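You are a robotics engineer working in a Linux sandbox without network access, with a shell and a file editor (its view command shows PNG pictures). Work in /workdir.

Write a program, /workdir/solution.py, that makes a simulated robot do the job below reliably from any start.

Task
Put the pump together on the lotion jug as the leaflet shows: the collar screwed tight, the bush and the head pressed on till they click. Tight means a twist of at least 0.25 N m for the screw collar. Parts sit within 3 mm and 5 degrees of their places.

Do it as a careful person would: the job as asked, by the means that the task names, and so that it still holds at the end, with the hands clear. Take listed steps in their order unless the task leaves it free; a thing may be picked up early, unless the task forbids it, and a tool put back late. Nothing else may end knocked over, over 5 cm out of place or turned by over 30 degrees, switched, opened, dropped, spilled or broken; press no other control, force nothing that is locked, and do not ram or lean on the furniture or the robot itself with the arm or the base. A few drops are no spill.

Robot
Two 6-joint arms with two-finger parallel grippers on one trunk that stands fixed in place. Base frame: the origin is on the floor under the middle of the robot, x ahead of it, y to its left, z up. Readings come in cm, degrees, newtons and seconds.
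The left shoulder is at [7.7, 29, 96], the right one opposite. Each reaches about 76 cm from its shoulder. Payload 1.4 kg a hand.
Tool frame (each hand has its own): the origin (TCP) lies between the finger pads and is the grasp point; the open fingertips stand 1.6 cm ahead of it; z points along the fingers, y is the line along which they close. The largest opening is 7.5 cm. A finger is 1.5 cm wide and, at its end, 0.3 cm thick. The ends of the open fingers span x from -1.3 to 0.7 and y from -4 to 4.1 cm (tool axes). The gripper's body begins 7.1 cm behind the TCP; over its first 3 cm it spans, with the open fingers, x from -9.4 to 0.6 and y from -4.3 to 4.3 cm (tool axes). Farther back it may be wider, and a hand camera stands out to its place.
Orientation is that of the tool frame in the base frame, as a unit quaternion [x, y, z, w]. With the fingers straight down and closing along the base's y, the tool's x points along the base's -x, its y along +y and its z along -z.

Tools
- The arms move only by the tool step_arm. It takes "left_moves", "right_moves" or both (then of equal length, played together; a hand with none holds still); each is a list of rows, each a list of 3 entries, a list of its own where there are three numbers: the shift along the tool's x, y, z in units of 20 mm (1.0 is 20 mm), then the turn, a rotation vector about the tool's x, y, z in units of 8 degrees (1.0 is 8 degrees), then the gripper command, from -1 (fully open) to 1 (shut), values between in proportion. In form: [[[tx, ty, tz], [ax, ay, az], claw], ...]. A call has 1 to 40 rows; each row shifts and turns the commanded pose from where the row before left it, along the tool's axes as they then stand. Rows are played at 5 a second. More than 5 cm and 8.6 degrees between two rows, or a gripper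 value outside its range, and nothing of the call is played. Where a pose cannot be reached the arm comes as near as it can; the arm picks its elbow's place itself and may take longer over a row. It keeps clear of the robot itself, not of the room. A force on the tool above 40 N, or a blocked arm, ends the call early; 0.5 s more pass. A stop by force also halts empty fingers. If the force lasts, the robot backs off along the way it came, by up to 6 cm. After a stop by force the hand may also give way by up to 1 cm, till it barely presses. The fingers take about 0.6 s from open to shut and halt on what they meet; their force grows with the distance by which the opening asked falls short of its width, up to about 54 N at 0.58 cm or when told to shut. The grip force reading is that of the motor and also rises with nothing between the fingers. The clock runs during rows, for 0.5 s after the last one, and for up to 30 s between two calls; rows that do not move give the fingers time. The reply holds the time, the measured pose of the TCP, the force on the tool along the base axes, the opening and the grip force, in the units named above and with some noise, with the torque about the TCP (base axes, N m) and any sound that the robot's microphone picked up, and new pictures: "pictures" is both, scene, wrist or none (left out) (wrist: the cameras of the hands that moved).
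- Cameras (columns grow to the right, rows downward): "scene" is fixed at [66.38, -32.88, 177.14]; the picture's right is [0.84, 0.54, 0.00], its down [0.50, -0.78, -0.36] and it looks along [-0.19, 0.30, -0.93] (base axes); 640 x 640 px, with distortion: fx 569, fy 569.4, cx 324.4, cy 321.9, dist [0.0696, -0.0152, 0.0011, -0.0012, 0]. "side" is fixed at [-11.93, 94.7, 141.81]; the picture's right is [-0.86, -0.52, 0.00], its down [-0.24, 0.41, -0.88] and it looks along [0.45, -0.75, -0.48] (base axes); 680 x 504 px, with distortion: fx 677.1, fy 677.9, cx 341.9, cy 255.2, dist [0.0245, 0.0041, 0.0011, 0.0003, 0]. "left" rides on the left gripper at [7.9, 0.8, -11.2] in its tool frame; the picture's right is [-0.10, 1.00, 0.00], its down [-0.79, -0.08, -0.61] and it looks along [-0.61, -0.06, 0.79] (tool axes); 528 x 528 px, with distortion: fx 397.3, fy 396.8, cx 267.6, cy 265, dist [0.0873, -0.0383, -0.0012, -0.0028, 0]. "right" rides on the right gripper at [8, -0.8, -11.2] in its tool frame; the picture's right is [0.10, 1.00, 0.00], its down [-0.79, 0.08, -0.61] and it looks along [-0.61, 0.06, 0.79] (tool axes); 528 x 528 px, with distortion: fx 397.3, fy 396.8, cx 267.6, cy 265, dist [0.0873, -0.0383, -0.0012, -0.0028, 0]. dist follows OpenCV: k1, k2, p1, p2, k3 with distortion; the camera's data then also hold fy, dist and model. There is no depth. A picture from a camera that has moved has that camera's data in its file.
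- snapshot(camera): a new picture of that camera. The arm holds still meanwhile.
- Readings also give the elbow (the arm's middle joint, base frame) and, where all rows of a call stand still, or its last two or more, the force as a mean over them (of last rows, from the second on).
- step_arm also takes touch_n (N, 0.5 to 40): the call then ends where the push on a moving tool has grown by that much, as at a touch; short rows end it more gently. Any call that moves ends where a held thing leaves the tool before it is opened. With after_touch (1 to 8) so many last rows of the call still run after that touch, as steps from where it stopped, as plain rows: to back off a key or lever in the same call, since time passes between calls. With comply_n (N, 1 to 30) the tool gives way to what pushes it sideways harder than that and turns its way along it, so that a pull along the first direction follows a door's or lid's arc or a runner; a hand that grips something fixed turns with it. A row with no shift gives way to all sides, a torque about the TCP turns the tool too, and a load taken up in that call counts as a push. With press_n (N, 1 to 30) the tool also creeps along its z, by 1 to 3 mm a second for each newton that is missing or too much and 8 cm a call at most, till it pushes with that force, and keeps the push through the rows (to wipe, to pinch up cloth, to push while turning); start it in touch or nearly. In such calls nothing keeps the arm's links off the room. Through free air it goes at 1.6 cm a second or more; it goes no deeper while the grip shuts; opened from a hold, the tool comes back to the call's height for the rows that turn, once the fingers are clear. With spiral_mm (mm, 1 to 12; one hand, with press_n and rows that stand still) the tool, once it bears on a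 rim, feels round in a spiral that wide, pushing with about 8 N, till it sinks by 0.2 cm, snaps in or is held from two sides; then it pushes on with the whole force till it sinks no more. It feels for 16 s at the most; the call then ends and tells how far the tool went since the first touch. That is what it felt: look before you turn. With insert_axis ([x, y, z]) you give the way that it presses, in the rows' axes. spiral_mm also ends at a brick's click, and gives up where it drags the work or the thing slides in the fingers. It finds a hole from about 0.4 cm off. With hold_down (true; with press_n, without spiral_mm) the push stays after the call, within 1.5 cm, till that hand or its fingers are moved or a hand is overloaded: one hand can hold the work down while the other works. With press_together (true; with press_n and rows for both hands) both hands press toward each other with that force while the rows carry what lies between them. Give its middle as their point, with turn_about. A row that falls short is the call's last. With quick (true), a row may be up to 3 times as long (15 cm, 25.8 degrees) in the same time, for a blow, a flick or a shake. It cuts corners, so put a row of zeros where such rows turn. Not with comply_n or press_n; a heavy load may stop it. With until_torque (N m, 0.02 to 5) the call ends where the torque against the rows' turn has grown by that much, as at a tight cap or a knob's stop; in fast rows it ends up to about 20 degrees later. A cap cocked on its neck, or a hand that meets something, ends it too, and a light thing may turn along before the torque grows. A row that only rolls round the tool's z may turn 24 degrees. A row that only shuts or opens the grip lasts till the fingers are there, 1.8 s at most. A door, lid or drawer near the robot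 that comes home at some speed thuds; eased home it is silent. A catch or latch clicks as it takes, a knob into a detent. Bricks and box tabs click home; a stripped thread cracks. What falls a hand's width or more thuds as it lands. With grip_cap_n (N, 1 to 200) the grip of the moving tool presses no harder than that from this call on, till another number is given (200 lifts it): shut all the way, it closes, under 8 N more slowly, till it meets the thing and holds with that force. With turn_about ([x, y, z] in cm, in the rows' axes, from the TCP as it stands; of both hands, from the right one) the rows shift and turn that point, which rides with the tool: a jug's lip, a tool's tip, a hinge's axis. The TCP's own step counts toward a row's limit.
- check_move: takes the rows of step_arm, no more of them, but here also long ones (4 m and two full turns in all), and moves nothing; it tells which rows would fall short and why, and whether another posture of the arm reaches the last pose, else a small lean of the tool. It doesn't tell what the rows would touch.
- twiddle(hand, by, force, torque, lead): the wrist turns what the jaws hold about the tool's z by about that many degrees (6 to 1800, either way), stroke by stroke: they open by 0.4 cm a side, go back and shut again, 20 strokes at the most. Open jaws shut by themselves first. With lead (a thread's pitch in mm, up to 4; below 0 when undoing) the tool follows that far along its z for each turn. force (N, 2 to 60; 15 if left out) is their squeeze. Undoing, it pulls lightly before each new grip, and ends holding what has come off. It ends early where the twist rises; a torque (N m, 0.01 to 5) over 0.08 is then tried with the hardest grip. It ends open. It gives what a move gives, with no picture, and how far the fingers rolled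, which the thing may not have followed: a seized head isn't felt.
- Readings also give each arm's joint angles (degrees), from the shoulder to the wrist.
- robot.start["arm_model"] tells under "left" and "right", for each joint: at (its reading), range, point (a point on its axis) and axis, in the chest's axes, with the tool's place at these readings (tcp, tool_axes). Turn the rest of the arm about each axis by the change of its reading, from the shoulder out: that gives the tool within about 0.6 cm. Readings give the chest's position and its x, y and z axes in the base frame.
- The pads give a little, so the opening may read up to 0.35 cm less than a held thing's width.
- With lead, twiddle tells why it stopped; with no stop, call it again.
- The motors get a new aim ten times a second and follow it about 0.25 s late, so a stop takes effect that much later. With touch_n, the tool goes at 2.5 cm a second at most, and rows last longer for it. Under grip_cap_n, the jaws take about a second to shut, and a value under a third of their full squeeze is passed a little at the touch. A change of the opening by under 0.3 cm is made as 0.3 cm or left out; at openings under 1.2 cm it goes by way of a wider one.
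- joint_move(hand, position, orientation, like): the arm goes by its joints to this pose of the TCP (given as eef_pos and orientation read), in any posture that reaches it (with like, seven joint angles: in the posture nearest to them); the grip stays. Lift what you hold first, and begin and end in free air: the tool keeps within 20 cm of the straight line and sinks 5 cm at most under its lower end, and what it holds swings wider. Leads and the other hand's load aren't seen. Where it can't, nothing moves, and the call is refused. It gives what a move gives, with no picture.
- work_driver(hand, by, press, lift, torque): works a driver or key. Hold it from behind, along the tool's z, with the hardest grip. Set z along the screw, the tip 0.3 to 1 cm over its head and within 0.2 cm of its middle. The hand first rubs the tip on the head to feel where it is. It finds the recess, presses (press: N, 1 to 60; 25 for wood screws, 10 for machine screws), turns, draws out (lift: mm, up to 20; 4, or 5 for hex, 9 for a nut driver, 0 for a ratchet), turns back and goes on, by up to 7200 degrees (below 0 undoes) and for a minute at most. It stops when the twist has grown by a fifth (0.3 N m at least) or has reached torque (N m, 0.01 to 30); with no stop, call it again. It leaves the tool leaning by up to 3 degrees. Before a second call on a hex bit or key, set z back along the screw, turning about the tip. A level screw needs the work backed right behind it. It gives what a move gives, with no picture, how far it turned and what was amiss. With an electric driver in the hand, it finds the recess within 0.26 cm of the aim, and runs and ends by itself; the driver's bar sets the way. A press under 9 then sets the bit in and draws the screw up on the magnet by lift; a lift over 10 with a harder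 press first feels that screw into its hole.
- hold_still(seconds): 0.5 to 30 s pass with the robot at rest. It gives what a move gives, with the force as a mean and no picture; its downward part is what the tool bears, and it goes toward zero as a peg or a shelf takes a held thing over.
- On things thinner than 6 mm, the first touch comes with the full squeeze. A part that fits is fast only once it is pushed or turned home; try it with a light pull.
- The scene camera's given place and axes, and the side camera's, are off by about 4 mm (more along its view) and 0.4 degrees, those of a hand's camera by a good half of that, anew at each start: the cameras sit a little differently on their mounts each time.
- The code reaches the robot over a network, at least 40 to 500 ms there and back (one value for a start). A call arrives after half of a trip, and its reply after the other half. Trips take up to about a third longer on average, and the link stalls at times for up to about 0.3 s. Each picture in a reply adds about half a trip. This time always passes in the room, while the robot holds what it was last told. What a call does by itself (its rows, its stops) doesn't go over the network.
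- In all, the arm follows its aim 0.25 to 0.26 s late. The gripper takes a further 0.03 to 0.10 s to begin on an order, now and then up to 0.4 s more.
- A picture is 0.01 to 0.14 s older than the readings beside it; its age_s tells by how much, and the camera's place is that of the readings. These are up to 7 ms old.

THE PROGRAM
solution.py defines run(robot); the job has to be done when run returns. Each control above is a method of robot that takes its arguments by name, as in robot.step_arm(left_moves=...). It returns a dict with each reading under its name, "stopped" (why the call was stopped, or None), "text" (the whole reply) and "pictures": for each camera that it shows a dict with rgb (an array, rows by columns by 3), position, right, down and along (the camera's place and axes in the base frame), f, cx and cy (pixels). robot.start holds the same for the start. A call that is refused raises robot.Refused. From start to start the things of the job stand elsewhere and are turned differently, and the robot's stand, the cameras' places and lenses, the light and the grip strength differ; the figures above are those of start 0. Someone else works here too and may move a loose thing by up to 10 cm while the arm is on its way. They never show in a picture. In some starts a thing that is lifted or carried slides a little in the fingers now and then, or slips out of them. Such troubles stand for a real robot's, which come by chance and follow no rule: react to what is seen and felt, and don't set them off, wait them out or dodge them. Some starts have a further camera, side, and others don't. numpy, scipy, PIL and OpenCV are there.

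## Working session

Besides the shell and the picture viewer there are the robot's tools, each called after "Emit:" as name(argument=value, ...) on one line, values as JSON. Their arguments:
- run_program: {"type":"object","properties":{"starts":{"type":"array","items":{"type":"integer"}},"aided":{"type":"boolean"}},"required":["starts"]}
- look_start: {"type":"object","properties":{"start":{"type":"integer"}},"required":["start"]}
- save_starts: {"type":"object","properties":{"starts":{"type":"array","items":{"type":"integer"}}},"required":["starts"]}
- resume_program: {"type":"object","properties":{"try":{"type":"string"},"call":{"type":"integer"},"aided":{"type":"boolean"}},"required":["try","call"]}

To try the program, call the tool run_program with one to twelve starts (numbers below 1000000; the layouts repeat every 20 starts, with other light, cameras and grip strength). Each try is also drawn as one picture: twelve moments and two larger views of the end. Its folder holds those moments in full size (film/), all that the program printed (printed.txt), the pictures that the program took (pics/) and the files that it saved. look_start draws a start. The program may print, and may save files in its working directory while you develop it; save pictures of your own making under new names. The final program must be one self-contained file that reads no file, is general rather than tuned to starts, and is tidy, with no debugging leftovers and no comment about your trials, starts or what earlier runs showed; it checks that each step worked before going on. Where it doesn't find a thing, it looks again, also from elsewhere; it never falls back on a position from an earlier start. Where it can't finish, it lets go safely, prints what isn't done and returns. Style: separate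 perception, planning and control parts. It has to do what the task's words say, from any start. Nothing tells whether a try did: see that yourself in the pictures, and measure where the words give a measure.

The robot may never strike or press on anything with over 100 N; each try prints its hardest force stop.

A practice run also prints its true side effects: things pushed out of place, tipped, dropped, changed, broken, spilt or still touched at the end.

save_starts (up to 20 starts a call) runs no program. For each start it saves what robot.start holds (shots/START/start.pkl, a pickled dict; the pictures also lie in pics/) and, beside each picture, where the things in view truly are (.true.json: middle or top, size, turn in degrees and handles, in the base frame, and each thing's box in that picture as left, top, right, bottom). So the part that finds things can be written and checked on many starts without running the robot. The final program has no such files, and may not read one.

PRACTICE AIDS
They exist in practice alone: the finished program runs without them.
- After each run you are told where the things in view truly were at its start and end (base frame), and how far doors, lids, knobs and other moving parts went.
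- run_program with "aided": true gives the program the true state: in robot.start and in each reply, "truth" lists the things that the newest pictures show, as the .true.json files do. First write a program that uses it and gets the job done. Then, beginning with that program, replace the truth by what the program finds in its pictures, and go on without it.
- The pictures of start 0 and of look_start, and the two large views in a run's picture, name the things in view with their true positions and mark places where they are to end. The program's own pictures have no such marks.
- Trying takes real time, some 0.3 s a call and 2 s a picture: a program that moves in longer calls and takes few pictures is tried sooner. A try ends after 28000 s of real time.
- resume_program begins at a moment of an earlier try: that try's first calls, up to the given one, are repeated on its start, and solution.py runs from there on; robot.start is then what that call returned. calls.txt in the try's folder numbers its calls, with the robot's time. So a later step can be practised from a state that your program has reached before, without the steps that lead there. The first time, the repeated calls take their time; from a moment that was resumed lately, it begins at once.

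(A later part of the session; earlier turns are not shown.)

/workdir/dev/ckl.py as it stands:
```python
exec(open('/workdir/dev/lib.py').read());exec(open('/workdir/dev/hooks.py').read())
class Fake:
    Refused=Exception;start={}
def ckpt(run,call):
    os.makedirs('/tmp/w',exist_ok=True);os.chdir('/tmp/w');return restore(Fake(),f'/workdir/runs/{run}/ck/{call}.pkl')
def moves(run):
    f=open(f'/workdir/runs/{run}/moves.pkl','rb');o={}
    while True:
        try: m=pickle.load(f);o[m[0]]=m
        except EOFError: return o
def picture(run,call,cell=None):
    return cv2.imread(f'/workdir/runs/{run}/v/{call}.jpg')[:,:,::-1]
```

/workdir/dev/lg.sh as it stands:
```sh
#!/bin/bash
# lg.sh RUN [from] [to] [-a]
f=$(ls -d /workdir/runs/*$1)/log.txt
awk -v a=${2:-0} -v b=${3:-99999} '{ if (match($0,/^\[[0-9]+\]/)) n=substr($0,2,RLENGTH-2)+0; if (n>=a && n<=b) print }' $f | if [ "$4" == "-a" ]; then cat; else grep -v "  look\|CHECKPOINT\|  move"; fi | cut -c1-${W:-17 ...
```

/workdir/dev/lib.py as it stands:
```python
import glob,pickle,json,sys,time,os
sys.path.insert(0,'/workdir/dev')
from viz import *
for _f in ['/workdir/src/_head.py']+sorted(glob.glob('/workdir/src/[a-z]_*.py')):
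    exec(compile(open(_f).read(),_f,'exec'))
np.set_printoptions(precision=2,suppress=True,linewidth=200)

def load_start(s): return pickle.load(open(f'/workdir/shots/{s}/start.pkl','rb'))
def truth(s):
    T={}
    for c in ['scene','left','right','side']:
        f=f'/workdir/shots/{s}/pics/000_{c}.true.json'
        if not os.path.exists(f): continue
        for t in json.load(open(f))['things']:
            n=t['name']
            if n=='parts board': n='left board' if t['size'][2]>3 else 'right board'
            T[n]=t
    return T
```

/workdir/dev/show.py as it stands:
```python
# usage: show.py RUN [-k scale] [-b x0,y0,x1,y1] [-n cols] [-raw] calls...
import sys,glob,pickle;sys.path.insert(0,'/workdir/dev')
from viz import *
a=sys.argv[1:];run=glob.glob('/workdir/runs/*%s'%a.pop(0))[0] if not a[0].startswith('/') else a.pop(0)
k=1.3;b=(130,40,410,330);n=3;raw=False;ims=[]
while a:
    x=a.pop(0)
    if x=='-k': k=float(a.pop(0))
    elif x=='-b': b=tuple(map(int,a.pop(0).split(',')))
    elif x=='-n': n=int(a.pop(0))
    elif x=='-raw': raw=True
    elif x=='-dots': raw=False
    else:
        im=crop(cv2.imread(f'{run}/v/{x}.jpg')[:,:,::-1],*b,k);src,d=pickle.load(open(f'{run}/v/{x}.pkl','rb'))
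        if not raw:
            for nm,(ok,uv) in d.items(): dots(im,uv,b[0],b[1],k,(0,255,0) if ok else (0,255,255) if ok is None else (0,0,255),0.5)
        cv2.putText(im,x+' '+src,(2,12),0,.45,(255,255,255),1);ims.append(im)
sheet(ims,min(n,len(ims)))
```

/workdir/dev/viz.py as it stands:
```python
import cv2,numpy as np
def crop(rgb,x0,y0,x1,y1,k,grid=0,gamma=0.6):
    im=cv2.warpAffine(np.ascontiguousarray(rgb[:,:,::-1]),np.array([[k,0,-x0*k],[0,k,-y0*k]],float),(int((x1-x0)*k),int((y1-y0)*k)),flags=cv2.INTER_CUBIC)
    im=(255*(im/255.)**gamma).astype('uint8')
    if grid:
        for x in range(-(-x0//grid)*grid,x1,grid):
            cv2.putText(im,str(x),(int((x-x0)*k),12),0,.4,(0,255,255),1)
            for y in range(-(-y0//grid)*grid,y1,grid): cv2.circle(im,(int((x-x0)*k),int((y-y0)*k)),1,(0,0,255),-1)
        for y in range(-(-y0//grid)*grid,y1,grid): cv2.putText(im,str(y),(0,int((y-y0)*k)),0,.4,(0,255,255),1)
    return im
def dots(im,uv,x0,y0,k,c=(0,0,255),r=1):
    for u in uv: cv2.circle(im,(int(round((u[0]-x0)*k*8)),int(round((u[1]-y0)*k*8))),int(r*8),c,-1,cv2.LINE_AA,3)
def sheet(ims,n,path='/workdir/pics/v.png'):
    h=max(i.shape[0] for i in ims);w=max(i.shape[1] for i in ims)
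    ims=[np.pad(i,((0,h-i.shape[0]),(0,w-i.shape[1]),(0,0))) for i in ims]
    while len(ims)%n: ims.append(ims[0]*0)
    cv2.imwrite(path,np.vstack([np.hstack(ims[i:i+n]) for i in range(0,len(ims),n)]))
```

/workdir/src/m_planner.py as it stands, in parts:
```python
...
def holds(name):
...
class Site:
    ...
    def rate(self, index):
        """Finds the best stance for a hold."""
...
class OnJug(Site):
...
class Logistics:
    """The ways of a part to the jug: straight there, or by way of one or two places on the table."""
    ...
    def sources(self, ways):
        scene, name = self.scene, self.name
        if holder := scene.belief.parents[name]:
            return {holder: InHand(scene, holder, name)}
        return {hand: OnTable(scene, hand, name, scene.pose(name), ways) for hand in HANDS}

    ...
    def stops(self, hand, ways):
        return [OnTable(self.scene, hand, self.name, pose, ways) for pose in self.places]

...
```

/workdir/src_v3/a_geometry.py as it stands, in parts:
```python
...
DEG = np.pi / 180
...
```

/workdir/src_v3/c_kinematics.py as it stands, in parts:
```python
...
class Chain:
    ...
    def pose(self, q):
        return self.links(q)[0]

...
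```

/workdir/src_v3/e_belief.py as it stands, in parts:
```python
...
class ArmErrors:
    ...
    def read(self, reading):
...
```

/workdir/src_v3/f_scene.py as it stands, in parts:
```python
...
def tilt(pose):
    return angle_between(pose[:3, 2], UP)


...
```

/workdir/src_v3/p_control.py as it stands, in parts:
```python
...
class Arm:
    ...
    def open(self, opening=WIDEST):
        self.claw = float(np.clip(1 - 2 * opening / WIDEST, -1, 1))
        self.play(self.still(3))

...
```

Emit:
run_program(starts=[227,229,230,232,233,234,235,237,238,228,222,223], aided=true)

```text
start 227: the program ran to its end; ended at 1091 s after 475 calls; force stops 0; side effects: none; picture: runs/030_start227/film.png
truly, at the start (base frame, cm): neck gasket middle [38.1, 21.9, 75.7], turned -94.0 degrees; pump barrel middle [57.8, 16.9, 76.4], turned -80.0 degrees; steel ball middle [42.3, 18.5, 75.5], turned 163.0 degrees; pump spring middle [54.3, 25.8, 77.0], turned -1.0 degrees; pump piston middle [41.1, 34.5, 78.3], turned 139.0 degrees; blue ball middle [58.4, -30.0, 74.6], turned -58.0 degrees; lock clip middle [33.7, -40.1, 75.8], turned -40.0 degrees; guide bush middle [37.2, -19.7, 75.7], turned -23.0 degrees; screw collar middle [46.7, -18.4, 75.8], turned 28.0 degrees; pump head middle [53.9, -40.7, 76.2], turned -171.0 degrees; lotion jug middle [42.5, -3.0, 80.9], turned -90.0 degrees; jug holder middle [42.5, -3.0, 75.5], turned -90.0 degrees; parts board middle [42.5, -32.0, 75.0], turned -90.0 degrees; parts board middle [45.5, 28.4, 76.1], turned -94.0 degrees
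truly, at the end (base frame, cm): neck gasket middle [42.5, -3.0, 86.7], turned -46.0 degrees; pump barrel middle [42.5, -3.0, 82.1], turned -17.0 degrees; steel ball middle [42.5, -3.0, 81.2], turned 132.0 degrees; pump spring middle [42.5, -3.0, 83.4], turned -46.0 degrees; pump piston middle [42.6, -3.0, 89.1], turned 87.0 degrees; blue ball middle [42.6, -3.0, 91.8], turned -37.0 degrees; lock clip middle [43.3, -3.1, 90.2], turned -93.0 degrees; guide bush middle [42.5, -3.0, 88.3], turned -19.0 degrees; screw collar middle [42.5, -3.0, 86.3], turned 125.0 degrees; pump head middle [40.8, -2.9, 92.6], turned -93.0 degrees; parts board middle [42.5, -32.0, 75.0], turned -90.0 degrees; parts board middle [45.5, 28.4, 76.1], turned -94.0 degrees
clip: the clip does not line up

start 229: the program ran to its end; ended at 1137 s after 513 calls; force stops 0; side effects: none; picture: runs/030_start229/film.png
truly, at the start (base frame, cm): neck gasket middle [38.5, 21.2, 75.7], turned -88.0 degrees; pump barrel middle [47.4, 25.2, 76.5], turned 97.0 degrees; steel ball middle [58.1, 14.9, 74.7], turned -51.0 degrees; pump spring middle [57.3, 22.4, 77.0], turned -113.0 degrees; pump piston middle [55.7, 32.4, 78.3], turned 180.0 degrees; blue ball middle [43.3, -38.1, 75.4], turned -124.0 degrees; lock clip middle [49.8, -32.3, 75.8], turned 170.0 degrees; guide bush middle [60.9, -20.2, 75.7], turned -107.0 degrees; screw collar middle [42.7, -23.1, 75.9], turned 149.0 degrees; pump head middle [50.1, -39.4, 76.2], turned -113.0 degrees; lotion jug middle [47.5, -3.0, 80.9], turned -90.0 degrees; jug holder middle [47.5, -3.0, 75.5], turned -90.0 degrees; parts board middle [47.2, -29.0, 75.0], turned -96.0 degrees; parts board middle [45.3, 28.4, 76.1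], turned -88.0 degrees
truly, at the end (base frame, cm): neck gasket middle [47.5, -2.9, 86.7], turned -54.0 degrees; pump barrel middle [47.5, -3.0, 82.1], turned 104.0 degrees; pump spring middle [47.5, -3.1, 83.4], turned -137.0 degrees; pump piston middle [47.6, -3.0, 89.1], turned 133.0 degrees; blue ball middle [47.6, -2.9, 91.8], turned -80.0 degrees; lock clip middle [48.3, -3.0, 90.2], turned -92.0 degrees; guide bush middle [47.5, -3.0, 88.3], turned -93.0 degrees; screw collar middle [47.5, -3.0, 86.3], turned -19.0 degrees; pump head middle [45.7, -2.9, 92.6], turned -92.0 degrees; parts board middle [45.3, 28.4, 76.1], turned -88.0 degrees; parts board middle [47.2, -29.0, 75.0], turned -96.0 degrees
barrel: the barrel met something on its way down
collar: the arm has fallen short of a pose
collar: the arm has fallen short of a pose

start 230: the program ran to its end; ended at 1139 s after 462 calls; force stops 0; side effects: none; picture: runs/030_start230/film.png
truly, at the start (base frame, cm): neck gasket middle [29.5, 18.5, 75.7], turned -100.0 degrees; pump barrel middle [47.0, 18.6, 76.4], turned 60.0 degrees; steel ball middle [40.5, 24.5, 75.5], turned 129.0 degrees; pump spring middle [43.6, 32.9, 77.0], turned 96.0 degrees; pump piston middle [44.6, 10.3, 78.3], turned 119.0 degrees; blue ball middle [34.5, -34.5, 75.4], turned 44.0 degrees; lock clip middle [34.1, -40.5, 75.8], turned -152.0 degrees; guide bush middle [27.1, -30.8, 75.7], turned -11.0 degrees; screw collar middle [30.8, -48.9, 75.9], turned 134.0 degrees; pump head middle [51.0, -42.9, 76.2], turned 136.0 degrees; lotion jug middle [37.5, -8.0, 80.9], turned -90.0 degrees; jug holder middle [37.5, -8.0, 75.5], turned -90.0 degrees; parts board middle [38.2, -36.9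, 75.0], turned -86.0 degrees; parts board middle [37.6, 24.2, 76.1], turned -100.0 degrees
truly, at the end (base frame, cm): neck gasket middle [37.5, -8.0, 86.7], turned -54.0 degrees; pump barrel middle [37.5, -8.1, 82.1], turned 9.0 degrees; steel ball middle [37.5, -8.1, 81.2], turned -92.0 degrees; pump spring middle [37.4, -8.1, 83.4], turned 43.0 degrees; pump piston middle [37.5, -8.1, 89.1], turned 94.0 degrees; blue ball middle [37.6, -8.1, 91.8], turned 83.0 degrees; lock clip middle [38.2, -8.1, 90.2], turned -93.0 degrees; guide bush middle [37.5, -8.1, 88.3], turned -35.0 degrees; screw collar middle [37.5, -8.0, 86.3], turned 13.0 degrees; pump head middle [35.7, -8.0, 92.6], turned -93.0 degrees; parts board middle [38.2, -36.9, 75.0], turned -86.0 degrees; parts board middle [37.6, 24.2, 76.1], turned -100.0 degrees; lotion jug middle [37.5, -8.0, 80.9], turned -93.0 degrees

start 232: the program ran to its end; ended at 1063 s after 440 calls; force stops 0; side effects: none; picture: runs/030_start232/film.png
truly, at the start (base frame, cm): neck gasket middle [41.2, 11.5, 75.7], turned -96.0 degrees; pump barrel middle [48.2, 20.6, 76.5], turned 64.0 degrees; steel ball middle [50.0, 14.4, 75.5], turned -95.0 degrees; pump spring middle [62.6, 2.4, 75.2], turned -108.0 degrees; pump piston middle [61.4, 28.0, 78.3], turned 124.0 degrees; blue ball middle [35.8, -43.7, 75.4], turned -63.0 degrees; lock clip middle [52.1, -33.4, 75.8], turned 80.0 degrees; guide bush middle [36.0, -26.5, 75.7], turned -35.0 degrees; screw collar middle [47.6, -24.6, 75.9], turned -170.0 degrees; pump head middle [45.3, -42.2, 76.2], turned 156.0 degrees; lotion jug middle [47.5, -8.0, 80.9], turned -90.0 degrees; jug holder middle [47.5, -8.0, 75.5], turned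 -90.0 degrees; parts board middle [45.8, -36.5, 75.0], turned -93.0 degrees; parts board middle [48.9, 17.8, 76.1], turned -96.0 degrees
truly, at the end (base frame, cm): neck gasket middle [47.4, -8.0, 86.7], turned -149.0 degrees; pump barrel middle [47.5, -8.0, 82.1], turned 11.0 degrees; steel ball middle [47.5, -8.0, 81.2], turned -94.0 degrees; pump spring middle [47.5, -8.0, 83.4], turned -8.0 degrees; pump piston middle [47.5, -8.0, 89.1], turned 69.0 degrees; blue ball middle [47.5, -8.0, 91.8], turned -6.0 degrees; lock clip middle [48.3, -8.0, 90.2], turned -92.0 degrees; guide bush middle [47.5, -8.0, 88.3], turned -21.0 degrees; screw collar middle [47.5, -8.0, 86.3], turned 19.0 degrees; pump head middle [45.7, -7.9, 92.6], turned -93.0 degrees; parts board middle [45.8, -36.5, 75.0], turned -93.0 degrees; parts board middle [48.8, 17.8, 76.1], turned -96.0 degrees

start 233: the program ran to its end; ended at 473 s after 245 calls; force stops 0; side effects: pump collar is still touched; picture: runs/030_start233/film.png
truly, at the start (base frame, cm): neck gasket middle [38.0, 32.0, 75.7], turned -108.0 degrees; pump barrel middle [51.3, 23.6, 76.5], turned 125.0 degrees; steel ball middle [46.9, 40.8, 75.5], turned -27.0 degrees; pump spring middle [53.1, 42.3, 77.0], turned -161.0 degrees; pump piston middle [44.4, 28.2, 78.3], turned -38.0 degrees; blue ball middle [53.7, -22.7, 75.4], turned 148.0 degrees; lock clip middle [35.7, -25.9, 75.8], turned -159.0 degrees; guide bush middle [45.3, -12.9, 75.7], turned -34.0 degrees; screw collar middle [54.6, -10.0, 75.8], turned 113.0 degrees; pump head middle [44.4, -20.7, 76.2], turned 59.0 degrees; parts board middle [47.4, -21.8, 75.0], turned -105.0 degrees; parts board middle [46.8, 36.5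, 76.1], turned -108.0 degrees
truly, at the end (base frame, cm): neck gasket middle [42.6, 7.0, 86.8], turned 141.0 degrees; pump barrel middle [42.7, 7.0, 82.2], turned 43.0 degrees; steel ball middle [42.7, 7.0, 81.2], turned -107.0 degrees; pump spring middle [42.8, 6.9, 83.4], turned 151.0 degrees; pump piston middle [42.6, 7.0, 89.2], turned -105.0 degrees; blue ball middle [53.7, -22.7, 75.4], turned 148.0 degrees; lock clip middle [35.7, -25.9, 75.8], turned -159.0 degrees; guide bush middle [42.7, 7.0, 88.3], turned -16.0 degrees; screw collar middle [27.0, -45.3, 99.7], turned 42.0 degrees; pump head middle [44.4, -20.7, 76.2], turned 59.0 degrees; parts board middle [46.8, 36.5, 76.1], turned -108.0 degrees; parts board middle [47.4, -21.8, 75.0], turned -105.0 degrees
piston: stopped in row 6 (left hand): the held thing left the tool; the commanded pose is now the measured one

start 234: the program ran to its end; ended at 1398 s after 711 calls; force stops 0; side effects: none; picture: runs/030_start234/film.png
truly, at the start (base frame, cm): neck gasket middle [37.3, 23.1, 75.7], turned -89.0 degrees; pump barrel middle [54.9, 31.6, 76.4], turned 128.0 degrees; steel ball middle [51.9, 19.0, 75.5], turned 115.0 degrees; pump spring middle [33.7, 34.5, 77.0], turned 42.0 degrees; pump piston middle [29.1, 13.0, 77.5], turned -168.0 degrees; blue ball middle [37.9, -27.5, 75.4], turned 165.0 degrees; lock clip middle [25.7, -31.2, 75.0], turned -77.0 degrees; guide bush middle [32.7, -21.3, 75.7], turned 140.0 degrees; screw collar middle [51.8, -26.3, 75.9], turned 121.0 degrees; pump head middle [51.6, -35.5, 76.2], turned 35.0 degrees; lotion jug middle [42.5, -3.0, 80.9], turned -90.0 degrees; jug holder middle [42.5, -3.0, 75.5], turned -90.0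 degrees; parts board middle [41.4, -30.8, 75.0], turned -99.0 degrees; parts board middle [44.2, 30.2, 76.1], turned -89.0 degrees
truly, at the end (base frame, cm): pump barrel middle [42.5, -3.0, 82.1], turned 4.0 degrees; pump piston middle [42.6, -3.0, 89.1], turned 177.0 degrees; lock clip middle [43.3, -3.1, 90.2], turned -91.0 degrees; guide bush middle [42.5, -3.0, 88.3], turned 145.0 degrees; screw collar middle [42.5, -3.0, 86.3], turned -38.0 degrees; pump head middle [40.7, -2.9, 92.6], turned -93.0 degrees; parts board middle [41.4, -30.8, 75.0], turned -99.0 degrees; parts board middle [44.2, 30.2, 76.1], turned -89.0 degrees
gasket: the gasket does not sit right
head: the head met something on its way down

start 235: the program ran to its end; ended at 1045 s after 507 calls; force stops 0; side effects: none; picture: runs/030_start235/film.png
truly, at the start (base frame, cm): neck gasket middle [41.7, 18.0, 75.7], turned -94.0 degrees; pump barrel middle [62.6, 29.5, 76.4], turned 122.0 degrees; steel ball middle [59.9, 20.0, 75.5], turned -21.0 degrees; pump spring middle [46.2, 7.2, 76.2], turned -152.0 degrees; pump piston middle [43.3, 28.2, 78.3], turned -73.0 degrees; blue ball middle [51.9, -40.3, 75.4], turned 175.0 degrees; lock clip middle [54.8, -44.7, 75.8], turned 4.0 degrees; guide bush middle [44.0, -23.2, 75.7], turned -1.0 degrees; screw collar middle [56.0, -25.3, 75.9], turned -94.0 degrees; pump head middle [61.5, -45.2, 76.2], turned 18.0 degrees; lotion jug middle [47.5, -8.0, 80.9], turned -90.0 degrees; jug holder middle [47.5, -8.0, 75.5], turned -90.0 degrees; parts board middle [49.1, 24.6, 76.1], turned -94.0 degrees; parts board middle [53.5, -33.9, 75.0], turned -94.0 degrees
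truly, at the end (base frame, cm): neck gasket middle [47.5, -8.0, 86.7], turned -164.0 degrees; pump barrel middle [47.5, -8.0, 82.1], turned 15.0 degrees; pump spring middle [47.6, -7.9, 83.4], turned -172.0 degrees; pump piston middle [47.6, -8.0, 89.1], turned -108.0 degrees; blue ball middle [47.6, -8.0, 91.8], turned -107.0 degrees; lock clip middle [48.3, -8.0, 90.2], turned -93.0 degrees; guide bush middle [47.5, -8.0, 88.3], turned 13.0 degrees; screw collar middle [47.5, -8.0, 86.3], turned 40.0 degrees; pump head middle [45.7, -7.9, 92.6], turned -93.0 degrees; parts board middle [53.5, -33.9, 75.0], turned -94.0 degrees; parts board middle [49.1, 24.6, 76.1], turned -94.0 degrees
barrel: the fingers did not shut on the barrel

start 237: the program ran to its end; ended at 1018 s after 453 calls; force stops 0; side effects: none; picture: runs/030_start237/film.png
truly, at the start (base frame, cm): neck gasket middle [33.1, 25.3, 75.7], turned -100.0 degrees; pump barrel middle [40.0, 33.8, 76.5], turned -18.0 degrees; steel ball middle [53.0, 17.4, 74.7], turned -32.0 degrees; pump spring middle [30.5, 34.4, 77.0], turned -170.0 degrees; pump piston middle [30.1, 39.7, 78.3], turned 9.0 degrees; blue ball middle [32.7, -35.0, 75.4], turned -111.0 degrees; lock clip middle [33.5, -30.9, 75.8], turned 115.0 degrees; guide bush middle [35.1, -12.0, 75.5], turned 31.0 degrees; screw collar middle [49.5, -19.8, 75.9], turned 18.0 degrees; pump head middle [53.7, -31.1, 76.2], turned -109.0 degrees; lotion jug middle [42.5, 2.0, 80.9], turned -90.0 degrees; jug holder middle [42.5, 2.0, 75.5], turned -90.0 degrees; parts board middle [41.2, 31.0, 76.1], turned -100.0 degrees; parts board middle [41.7, -25.9, 75.0], turned -84.0 degrees
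truly, at the end (base frame, cm): neck gasket middle [42.5, 2.1, 86.7], turned 135.0 degrees; pump barrel middle [42.5, 2.0, 82.1], turned -4.0 degrees; pump spring middle [42.4, 2.1, 83.4], turned 81.0 degrees; pump piston middle [42.5, 2.1, 89.1], turned -88.0 degrees; blue ball middle [42.5, 2.0, 91.8], turned -41.0 degrees; lock clip middle [43.2, 2.0, 90.2], turned -94.0 degrees; guide bush middle [42.5, 2.0, 88.3], turned 42.0 degrees; screw collar middle [42.5, 2.0, 86.3], turned -142.0 degrees; pump head middle [40.6, 2.2, 92.6], turned -93.0 degrees; parts board middle [41.2, 31.0, 76.1], turned -100.0 degrees; parts board middle [41.7, -25.8, 75.0], turned -84.0 degrees

start 238: the program ran to its end; ended at 1470 s after 703 calls; force stops 0; side effects: none; picture: runs/030_start238/film.png
truly, at the start (base frame, cm): neck gasket middle [45.4, 5.2, 75.7], turned -93.0 degrees; pump barrel middle [50.9, 29.3, 75.8], turned -53.0 degrees; steel ball middle [62.4, 20.5, 75.5], turned 137.0 degrees; pump spring middle [54.1, 12.7, 77.0], turned 165.0 degrees; pump piston middle [42.4, 19.1, 78.3], turned -91.0 degrees; blue ball middle [52.1, -39.2, 75.4], turned -5.0 degrees; lock clip middle [64.4, -49.0, 75.6], turned 111.0 degrees; guide bush middle [41.8, -31.3, 75.7], turned 89.0 degrees; screw collar middle [49.6, -30.8, 75.9], turned 12.0 degrees; pump head middle [46.5, -42.3, 76.2], turned 153.0 degrees; parts board middle [50.2, -40.8, 75.0], turned -85.0 degrees
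truly, at the end (base frame, cm): neck gasket middle [52.5, -13.0, 86.7], turned -153.0 degrees; pump barrel middle [52.5, -13.0, 82.1], turned -178.0 degrees; steel ball middle [52.5, -13.0, 81.2], turned 110.0 degrees; pump spring middle [52.6, -13.0, 83.4], turned 134.0 degrees; pump piston middle [52.6, -13.0, 89.1], turned -129.0 degrees; blue ball middle [52.5, -13.1, 91.8], turned -22.0 degrees; lock clip middle [53.3, -13.0, 90.2], turned 87.0 degrees; guide bush middle [52.5, -13.0, 88.3], turned 94.0 degrees; screw collar middle [52.5, -13.0, 86.3], turned -162.0 degrees; pump head middle [50.7, -12.9, 92.6], turned -94.0 degrees; parts board middle [50.3, -40.9, 75.0], turned -85.0 degrees
barrel: the barrel is not in the fingers as it was
barrel: the barrel is not in the fingers as it was
collar: the arm has fallen short of a pose
collar: the arm has fallen short of a pose
collar: the arm has fallen short of a pose
collar: the arm has fallen short of a pose
collar: the arm has fallen short of a pose
collar: the arm has fallen short of a pose
collar: the arm has fallen short of a pose
clip: the clip met something on its way down
clip: the clip met something on its way down

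start 228: the program ran to its end; ended at 1257 s after 538 calls; force stops 0; side effects: none; picture: runs/030_start228/film.png
truly, at the start (base frame, cm): neck gasket middle [44.9, 20.8, 75.7], turned -86.0 degrees; pump barrel middle [76.9, 30.3, 75.7], turned 159.0 degrees; steel ball middle [62.5, 22.9, 75.5], turned -8.0 degrees; pump spring middle [49.6, 28.0, 77.0], turned -166.0 degrees; pump piston middle [40.5, 35.2, 78.3], turned 40.0 degrees; blue ball middle [41.4, -39.3, 75.4], turned -84.0 degrees; lock clip middle [50.3, -30.3, 75.8], turned -150.0 degrees; guide bush middle [40.0, -34.5, 75.7], turned -76.0 degrees; screw collar middle [40.6, -26.2, 75.8], turned -41.0 degrees; pump head middle [68.5, -35.4, 75.3], turned 114.0 degrees; parts board middle [52.2, -35.6, 75.0], turned -104.0 degrees; parts board middle [51.5, 28.2, 76.1], turned -86.0 degrees
truly, at the end (base frame, cm): neck gasket middle [52.5, -3.0, 86.7], turned -49.0 degrees; pump barrel middle [52.5, -3.0, 82.1], turned 120.0 degrees; steel ball middle [52.5, -3.0, 81.2], turned 22.0 degrees; pump spring middle [52.5, -3.0, 83.4], turned 157.0 degrees; pump piston middle [52.5, -3.0, 89.1], turned -47.0 degrees; blue ball middle [52.5, -3.1, 91.8], turned -38.0 degrees; lock clip middle [53.2, -3.1, 90.2], turned -91.0 degrees; guide bush middle [52.5, -3.0, 88.3], turned -38.0 degrees; screw collar middle [52.5, -3.0, 86.3], turned -177.0 degrees; pump head middle [50.6, -3.0, 92.6], turned -93.0 degrees; parts board middle [52.2, -35.5, 75.0], turned -105.0 degrees; parts board middle [51.4, 28.2, 76.1], turned -86.0 degrees

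start 222: the program ran to its end; ended at 1195 s after 537 calls; force stops 0; side effects: none; picture: runs/030_start222/film.png
truly, at the start (base frame, cm): neck gasket middle [28.4, 20.2, 75.7], turned -94.0 degrees; pump barrel middle [49.9, 37.2, 76.4], turned 31.0 degrees; steel ball middle [31.0, 30.6, 75.5], turned -147.0 degrees; pump spring middle [48.3, 28.8, 77.0], turned 16.0 degrees; pump piston middle [37.7, 27.1, 78.3], turned -4.0 degrees; blue ball middle [32.9, -26.8, 75.4], turned 0.0 degrees; lock clip middle [35.5, -32.3, 75.8], turned 159.0 degrees; guide bush middle [36.9, -11.2, 75.6], turned 178.0 degrees; screw collar middle [29.3, -18.8, 75.9], turned 73.0 degrees; pump head middle [44.2, -31.2, 76.2], turned 54.0 degrees; lotion jug middle [37.5, 2.0, 80.9], turned -90.0 degrees; jug holder middle [37.5, 2.0, 75.5], turned -90.0 degrees; parts board middle [37.4, -26.0, 75.0], turned -97.0 degrees; parts board middle [35.9, 26.6, 76.1], turned -94.0 degrees
truly, at the end (base frame, cm): neck gasket middle [37.5, 2.0, 86.7], turned -35.0 degrees; pump barrel middle [37.5, 2.0, 82.1], turned 9.0 degrees; steel ball middle [37.5, 2.0, 81.2], turned 120.0 degrees; pump spring middle [37.5, 1.9, 83.4], turned 29.0 degrees; pump piston middle [37.5, 2.0, 89.1], turned -50.0 degrees; blue ball middle [37.5, 1.9, 91.8], turned 14.0 degrees; lock clip middle [38.3, 1.9, 90.2], turned -92.0 degrees; guide bush middle [37.5, 2.0, 88.3], turned 58.0 degrees; screw collar middle [37.5, 2.0, 86.3], turned -48.0 degrees; pump head middle [35.7, 2.0, 92.6], turned -93.0 degrees; parts board middle [36.0, 26.6, 76.1], turned -94.0 degrees; parts board middle [37.4, -26.0, 75.0], turned -97.0 degrees
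spring: the spring does not lie as it seemed to
clip: the clip met something on its way down

start 223: the program ran to its end; ended at 1016 s after 506 calls; force stops 0; side effects: none; picture: runs/030_start223/film.png
truly, at the start (base frame, cm): neck gasket middle [38.2, 20.5, 75.7], turned -91.0 degrees; pump barrel middle [69.6, 33.1, 75.7], turned 173.0 degrees; steel ball middle [57.3, 38.2, 75.5], turned -23.0 degrees; pump spring middle [34.1, 31.2, 77.0], turned -96.0 degrees; pump piston middle [49.0, 37.7, 78.3], turned 34.0 degrees; blue ball middle [53.8, -35.6, 75.4], turned -73.0 degrees; lock clip middle [39.3, -39.7, 75.8], turned -52.0 degrees; guide bush middle [52.7, -18.2, 74.9], turned 100.0 degrees; screw collar middle [43.0, -26.7, 75.9], turned 25.0 degrees; pump head middle [50.1, -43.1, 76.2], turned -46.0 degrees; lotion jug middle [47.5, -3.0, 80.9], turned -90.0 degrees; parts board middle [45.3, 27.3, 76.1], turned -91.0 degrees; parts board middle [46.2, -34.3, 75.0], turned -88.0 degrees; jug holder middle [47.5, -3.0, 75.5], turned -90.0 degrees
truly, at the end (base frame, cm): neck gasket middle [47.5, -3.0, 86.7], turned -55.0 degrees; pump barrel middle [47.5, -3.0, 82.1], turned 86.0 degrees; steel ball middle [47.5, -3.0, 81.2], turned -130.0 degrees; pump spring middle [47.6, -2.9, 83.4], turned -98.0 degrees; pump piston middle [47.5, -3.0, 89.1], turned -22.0 degrees; lock clip middle [48.3, -3.0, 90.2], turned -90.0 degrees; guide bush middle [47.5, -3.0, 88.3], turned 107.0 degrees; screw collar middle [47.5, -3.0, 86.3], turned -134.0 degrees; pump head middle [45.7, -2.9, 92.6], turned -93.0 degrees; parts board middle [46.2, -34.3, 75.0], turned -88.0 degrees; parts board middle [45.3, 27.3, 76.1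], turned -91.0 degrees
barrel: the barrel is not in the fingers as it was
barrel: the barrel is not in the fingers as it was
```

```bash
cd /workdir; tail -5 runs/030_start233/printed.txt; W=200 dev/lg.sh 030_start233 190 250; for s in 227 229 230 232 234 235 237 238 228 222 223; do echo $s $(tail -1 runs/030_start$s/printed.txt); done
```

```text
piston: stopped in row 6 (left hand): the held thing left the tool; the commanded pose is now the measured one
[190] opening 3.08 3.20
[192] bush OnJug l 0.3 ->-29/30 h1.2 w3.2
[200] miss [ 0.05 -0.06  0.  ] turn 0.12 height 0.21
[201] down 0 [ 0.09 -0.05  0.  ] 3.44 probe 3.60
[203] down at 1.22 for 1.20
[207]   on jug bush True ['0.75/281 0.76/280 0.25/319 0.76/281 0.75/283', '0.80/183 0.81/188 0.31/237 0.81/189 0.81/187']
[207] rests bush height 0.16 miss [0.02 0.03 0.  ] turn 0.50
[218] press error [-0.07  0.07  0.18]
[224] SOUND snap
[230] pressed ['snap'] 0.05
[230]    TRUTH bush [42.7, 7.0, 88.3] tilt 0 yaw -16.00 @ 230 belief-true [0.71 0.48 0.01]
[230] collar OnJug r 0.7 51/17>50/30 h1.0 w5.4
[239] grasp error [-0.01  0.2  -0.06 -0.19  0.08  0.29]
[240] opening 5.29 5.40
[242] collar NONE
[242] GIVE UP there is no way to handle the collar as it lies
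[245] END ['collar', 'blue ball', 'clip', 'head'] real 429 cpu 56 sim 472.90
227 clip: the clip does not line up
229 collar: the arm has fallen short of a pose
230
232
234 head: the head met something on its way down
235 barrel: the fingers did not shut on the barrel
237
238 clip: the clip met something on its way down
228
222 clip: the clip met something on its way down
223 barrel: the barrel is not in the fingers as it was
```

View /workdir/runs/030_start233/film.png

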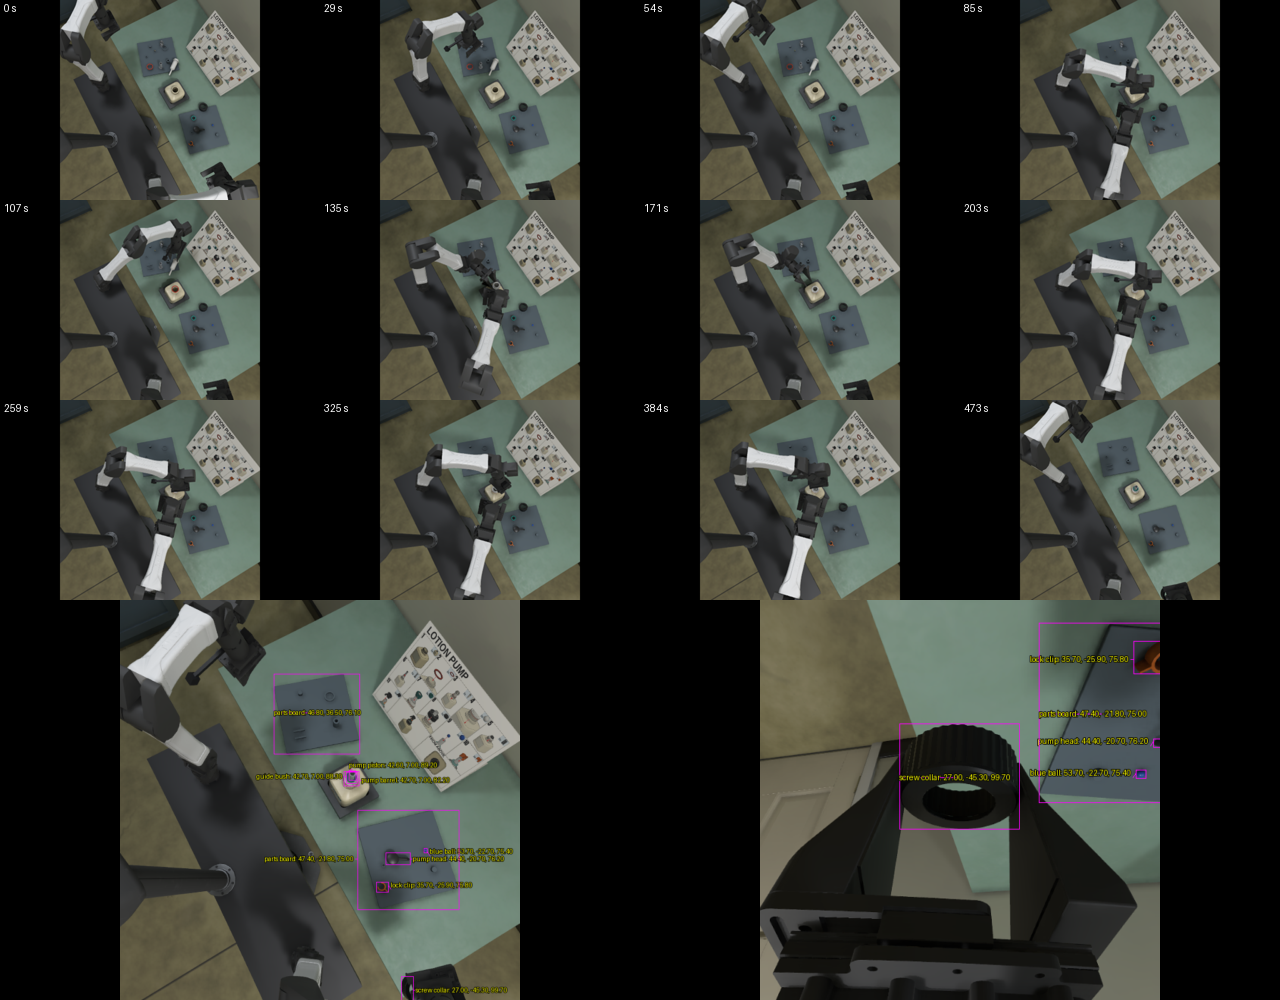

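```bash
cd /workdir; W=250 dev/lg.sh 030_start233 230 250 -a; python dev/show.py 030_start233 -n 4 -k 0.7 235 237 239 242; cat > dev/t10.py <<'EOF'
exec(open('/workdir/dev/ckl.py').read())
cell=ckpt('030_start233',242);sc=cell.scene;name='collar'
print(sc.pose(name).round(2),sc.belief.poses[name].round(2),sc.pose('right').round(2))
L=Logistics(sc,name,1.5);src=L.sources(holds(name));print(len(L.places))
h=src['right'].holds
s=OnJug(sc,'right',name,h);print(s.costs);s.rate(0);print(s.costs)
for st in L.stops('right',h): print(st.pose[:3,3].round(),round(tilt(st.pose)/DEG),st.costs)
EOF
python dev/t10.py | head -50
```

```text
[230]   look right holder? 0.95/0/8, left board 0.76/1/320, leaflet 0.72/1/162, jug 0.63/0/320, gasket 0.89/0/102, barrel 0.83/0/166, piston 0.73/0/118, bush 0.74/0/189
[230] pressed ['snap'] 0.05
[230]    TRUTH bush [42.7, 7.0, 88.3] tilt 0 yaw -16.00 @ 230 belief-true [0.71 0.48 0.01]
[230] CHECKPOINT bush 230 real 408 cpu 54
[230] collar OnJug r 0.7 51/17>50/30 h1.0 w5.4
[230] CHECKPOINT before take collar 230 real 408 cpu 54
[234]   look right holder 0.69/1/64, right board 0.98/2/102, leaflet 0.48/2/76, leaflet 0.98/0/75, jug 1.00/0/20, collar 0.74/1/320
[236]   look right holder 0.69/8/35, right board 0.96/18/83, leaflet 0.96/1/45, collar 0.75/3/320
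[238]   look right holder 0.66/1/22, right board 0.95/17/70, leaflet? 0.75/1/25, collar 0.70/3/320
[239] grasp error [-0.01  0.2  -0.06 -0.19  0.08  0.29]
[240] opening 5.29 5.40
[242]   look right holder 0.91/11/78, right board 0.94/7/116, leaflet 0.93/3/78, collar 0.71/11/320
[242] collar NONE
[242] GIVE UP there is no way to handle the collar as it lies
[245] END ['collar', 'blue ball', 'clip', 'head'] real 429 cpu 56 sim 472.90[ WARN:0@0.011] global loadsave.cpp:275 findDecoder imread_('/workdir/runs/030_start233/v/235.jpg'): can't open/read file: check file path/integrity
Traceback (most recent call last):
  File "/workdir/dev/show.py", line 14, in <module>
    im=crop(cv2.imread(f'{run}/v/{x}.jpg')[:,:,::-1],*b,k);src,d=pickle.load(open(f'{run}/v/{x}.pkl','rb'))
            ~~~~~~~~~~~~~~~~~~~~~~~~~~~~~~^^^^^^^^^^
TypeError: 'NoneType' object is not subscriptable
Traceback (most recent call last):
  File "/workdir/dev/t10.py", line 2, in <module>
    cell=ckpt('030_start233',242);sc=cell.scene;name='collar'
  File "<string>", line 5, in ckpt
  File "<string>", line 65, in restore
FileNotFoundError: [Errno 2] No such file or directory: '/workdir/runs/030_start233/ck/242.pkl'
```

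View /workdir/pics/v.png

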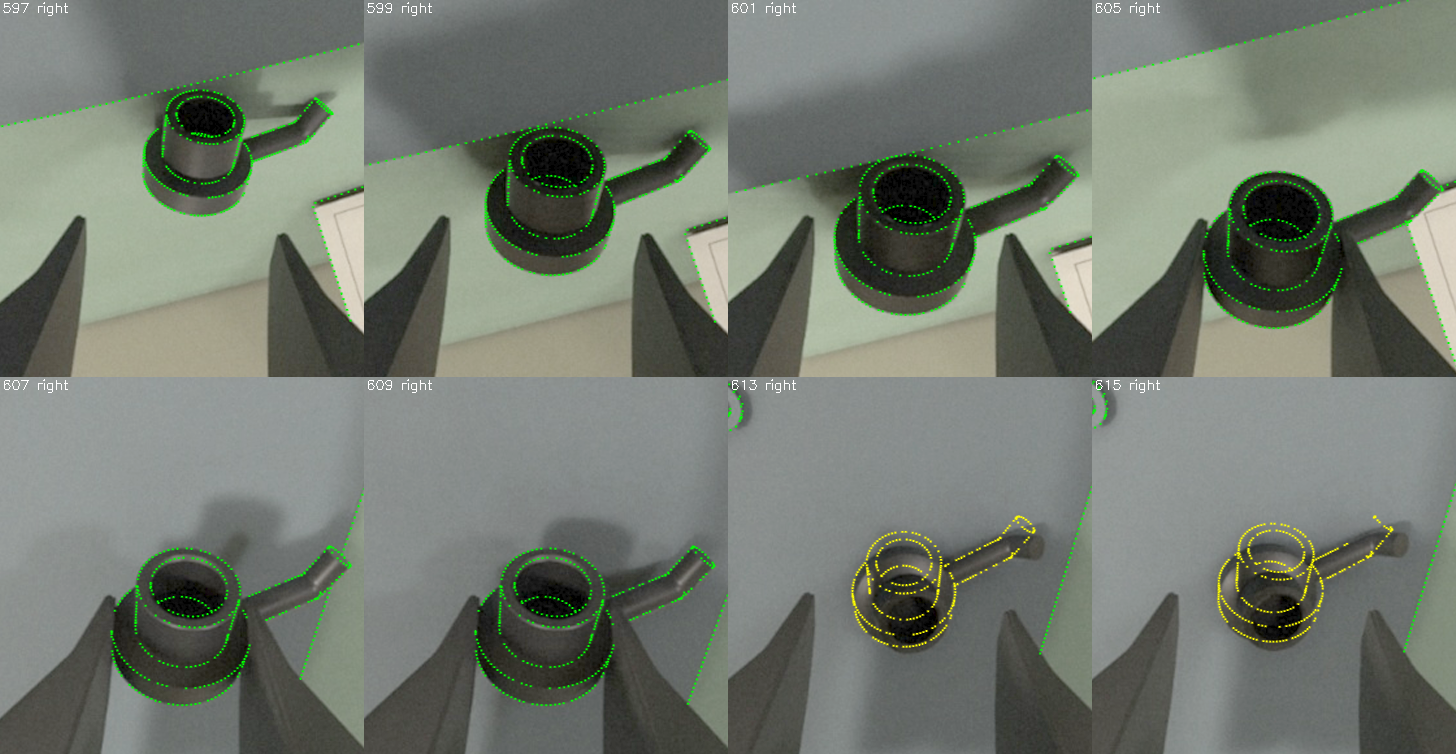

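```bash
cd /workdir; python dev/show.py 030_start233 -n 4 -k 0.7 234 236 238 242; ls runs/030_start233/ck; grep -a -A12 "^\[24[01]\]\|^24[01]" runs/030_start233/replies.txt | cut -c1-220 | head -40; sed -n 55,120p dev/hooks.py
```

```text
101.pkl
112.pkl
127.pkl
139.pkl
144.pkl
146.pkl
157.pkl
18.pkl
180.pkl
192.pkl
207.pkl
230.pkl
29.pkl
41.pkl
52.pkl
77.pkl
89.pkl
[240] step_arm {'right_moves': 6, 'pictures': 'none', 'grip_cap_n': 30.0} time: 461.0 | left_eef_pos: [27.6, 44.14, 100.22] | left_orientation: [-0.139, 0.988, 0.006, 0.069] | left_force: [1.3, 0.1, 0.5] | left_mean forc
[241] step_arm {'right_moves': 9, 'pictures': 'none'} time: 463.4 | left_eef_pos: [27.6, 44.14, 100.22] | left_orientation: [-0.139, 0.988, 0.005, 0.07] | left_force: [1.2, -0.3, -0.1] | left_mean force: [1.2, 0.47, 0.98
[243] step_arm {'left_moves': 3, 'pictures': 'none'} time: 465.4 | left_eef_pos: [27.6, 44.13, 100.22] | left_orientation: [-0.139, 0.988, 0.005, 0.07] | left_force: [0.5, 0.4, 0.4] | left_mean force: [0.79, 0.54, 0.45] 
[244] step_arm {'right_moves': 3, 'pictures': 'none'} time: 466.6 | left_eef_pos: [27.6, 44.13, 100.22] | left_orientation: [-0.139, 0.988, 0.005, 0.07] | left_force: [1.1, -0.1, 0.6] | left_mean force: [0.7, 0.33, -0.05
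[245] step_arm {'right_moves': 25, 'pictures': 'none'} time: 472.9 | left_eef_pos: [27.6, 44.13, 100.23] | left_orientation: [-0.139, 0.988, 0.005, 0.07] | left_force: [0.4, 0.7, 0.3] | left_mean force: [0.75, 0.34, 0.32
def truth_report(cell,names):
    for n in names:
        t=Dev.truth.get(n)
        if t and cell.scene.knows(n): log('   TRUTH',n,t['centre'],'tilt',t['tilt'],'yaw',t['yaw'],'@',t['call'],'belief-true',true_point(n,cell.scene.pose(n))-t['centre'])
def checkpoint(cell,tag):
    b=cell.scene.belief
    st=dict(calls=Dev.calls,scene={k:v for k,v in cell.scene.__dict__.items() if k not in('belief','arms')},poses=b.poses,parents=b.parents,slots=b.slots,cov=b.covariance,
            arms={h:(a.values,a.reading) for h,a in b.arms.items()},ctl={h:(a.aim,a.claw,a.gripped) for h,a in cell.arms.items()},truth=Dev.truth,start=Dev.start,tag=tag)
    os.makedirs('ck',exist_ok=True);pickle.dump(st,open('ck/%d.pkl'%Dev.calls,'wb'));log('CHECKPOINT',tag,Dev.calls,'real %.0f cpu %.0f'%(time.time()-Dev.t0,time.process_time()))
def restore(robot,path):
    st=pickle.load(open(path,'rb'));Dev.start=st['start'];px=Proxy(robot);px.start=st['start'];cell=Cell(px);b=cell.scene.belief
    cell.scene.__dict__.update(st['scene']);b.poses,b.parents,b.slots,b.covariance=st['poses'],st['parents'],st['slots'],st['cov']
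    for h in HANDS:
        b.arms[h].values=st['arms'][h][0];b.arms[h].read(st['arms'][h][1]);cell.arms[h].aim,cell.arms[h].claw,cell.arms[h].gripped=st['ctl'][h]
    Dev.calls=st['calls'];Dev.truth=st['truth'];return cell
def begin(robot):
    Dev.start={k:v for k,v in robot.start.items() if k!='truth'};return Cell(Proxy(robot))
_rows=Arm.rows
def _dev_rows(self,w):
    self.dev_goal=(self.model.q.copy(),np.array(w[-1]),self.aim.copy());return _rows(self,w)
Arm.rows=_dev_rows
_play=Arm.play
def _dev_play(self,rows,**o):
    g=self.__dict__.pop('dev_goal',None);r=_play(self,rows,**o)
    if g is not None:
        c=self.model.chain;e=gap(c.pose(g[1]),c.pose(self.model.q))
        if Dev.raw: log('  move',self.hand[0],len(rows),'dq',(g[1]-g[0])/DEG,'err',(self.model.q-g[1])/DEG,'xyz',e[:3],'F',np.array(r[self.hand+'_force']))
        with open('moves.pkl','ab') as f: pickle.dump((Dev.calls,self.hand,g,self.aim.copy(),self.model.q.copy(),rows,o,r['stopped']),f)
    return r
Arm.play=_dev_play

import builtins
def dev_run(robot,ck=None,first=None,last=None):
    if ck and robot.start['time']>0:
        def far(c):
            st=pickle.load(open('/workdir/runs/%s/ck/%s.pkl'%tuple(c.split(':')[:2]),'rb'))
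            return sum(size(st['arms'][h][1][:3,3]-robot.start[h+'_eef_pos']) for h in HANDS)
        c=min(ck.split(','),key=far).split(':');ck='/workdir/runs/%s/ck/%s.pkl'%tuple(c[:2]);first=c[2].replace('_',' ');last=c[3].replace('_',' ') if len(c)>3 else last
    else: ck=None
    cell=restore(robot,ck) if ck else begin(robot);names=list(PARTS);left=names[names.index(first) if first else 0:names.index(last)+1 if last else None]
    try:
        try:
            if not ck: survey(cell);log('KNOWN',[n for n in PARTS if cell.scene.knows(n)]);truth_report(cell,list(PARTS));checkpoint(cell,'survey')
            for n in list(left):
                fit_part(cell,n);left.remove(n);truth_report(cell,[n]);checkpoint(cell,n)
        except (Setback,Impasse) as e: log('GIVE UP',e)
        stand_down(cell)
    except Exception: log('CRASH',traceback.format_exc())
    log('END',left or 'DONE','real %.0f cpu %.0f'%(time.time()-Dev.t0,time.process_time()),'sim',Dev.last['time'])
_find_part=find_part
def find_part(view,name,**k):
    n=len(view.fits);r=_find_part(view,name,**k);del view.fits[n:]
    if r: log('  found',name,view.scene.pose(name)[:3,3],'tilt %.0f'%(tilt(view.scene.pose(name))/DEG),'support %.2f'%view.supports.get(name,0))
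    return r
_find_on_jug=find_on_jug
def find_on_jug(views,name,poses):
    for v in views: v.fits=[]
    r=_find_on_jug(views,name,poses)
    log('  on jug',name,r,[' '.join('%.2f/%d'%(f.support,f.count) for n,f in v.fits[:min(len(poses),12)]) for v in views]);return r
for _n in ('take','put_on','set_down','press_home','screw_tight','search'):
    def _w(f,_n=_n):
        def g(cell,name,*a):
            checkpoint(cell,'before %s %s'%(_n,name));return f(cell,name,*a)
        return g
    globals()[_n]=_w(globals()[_n])
```

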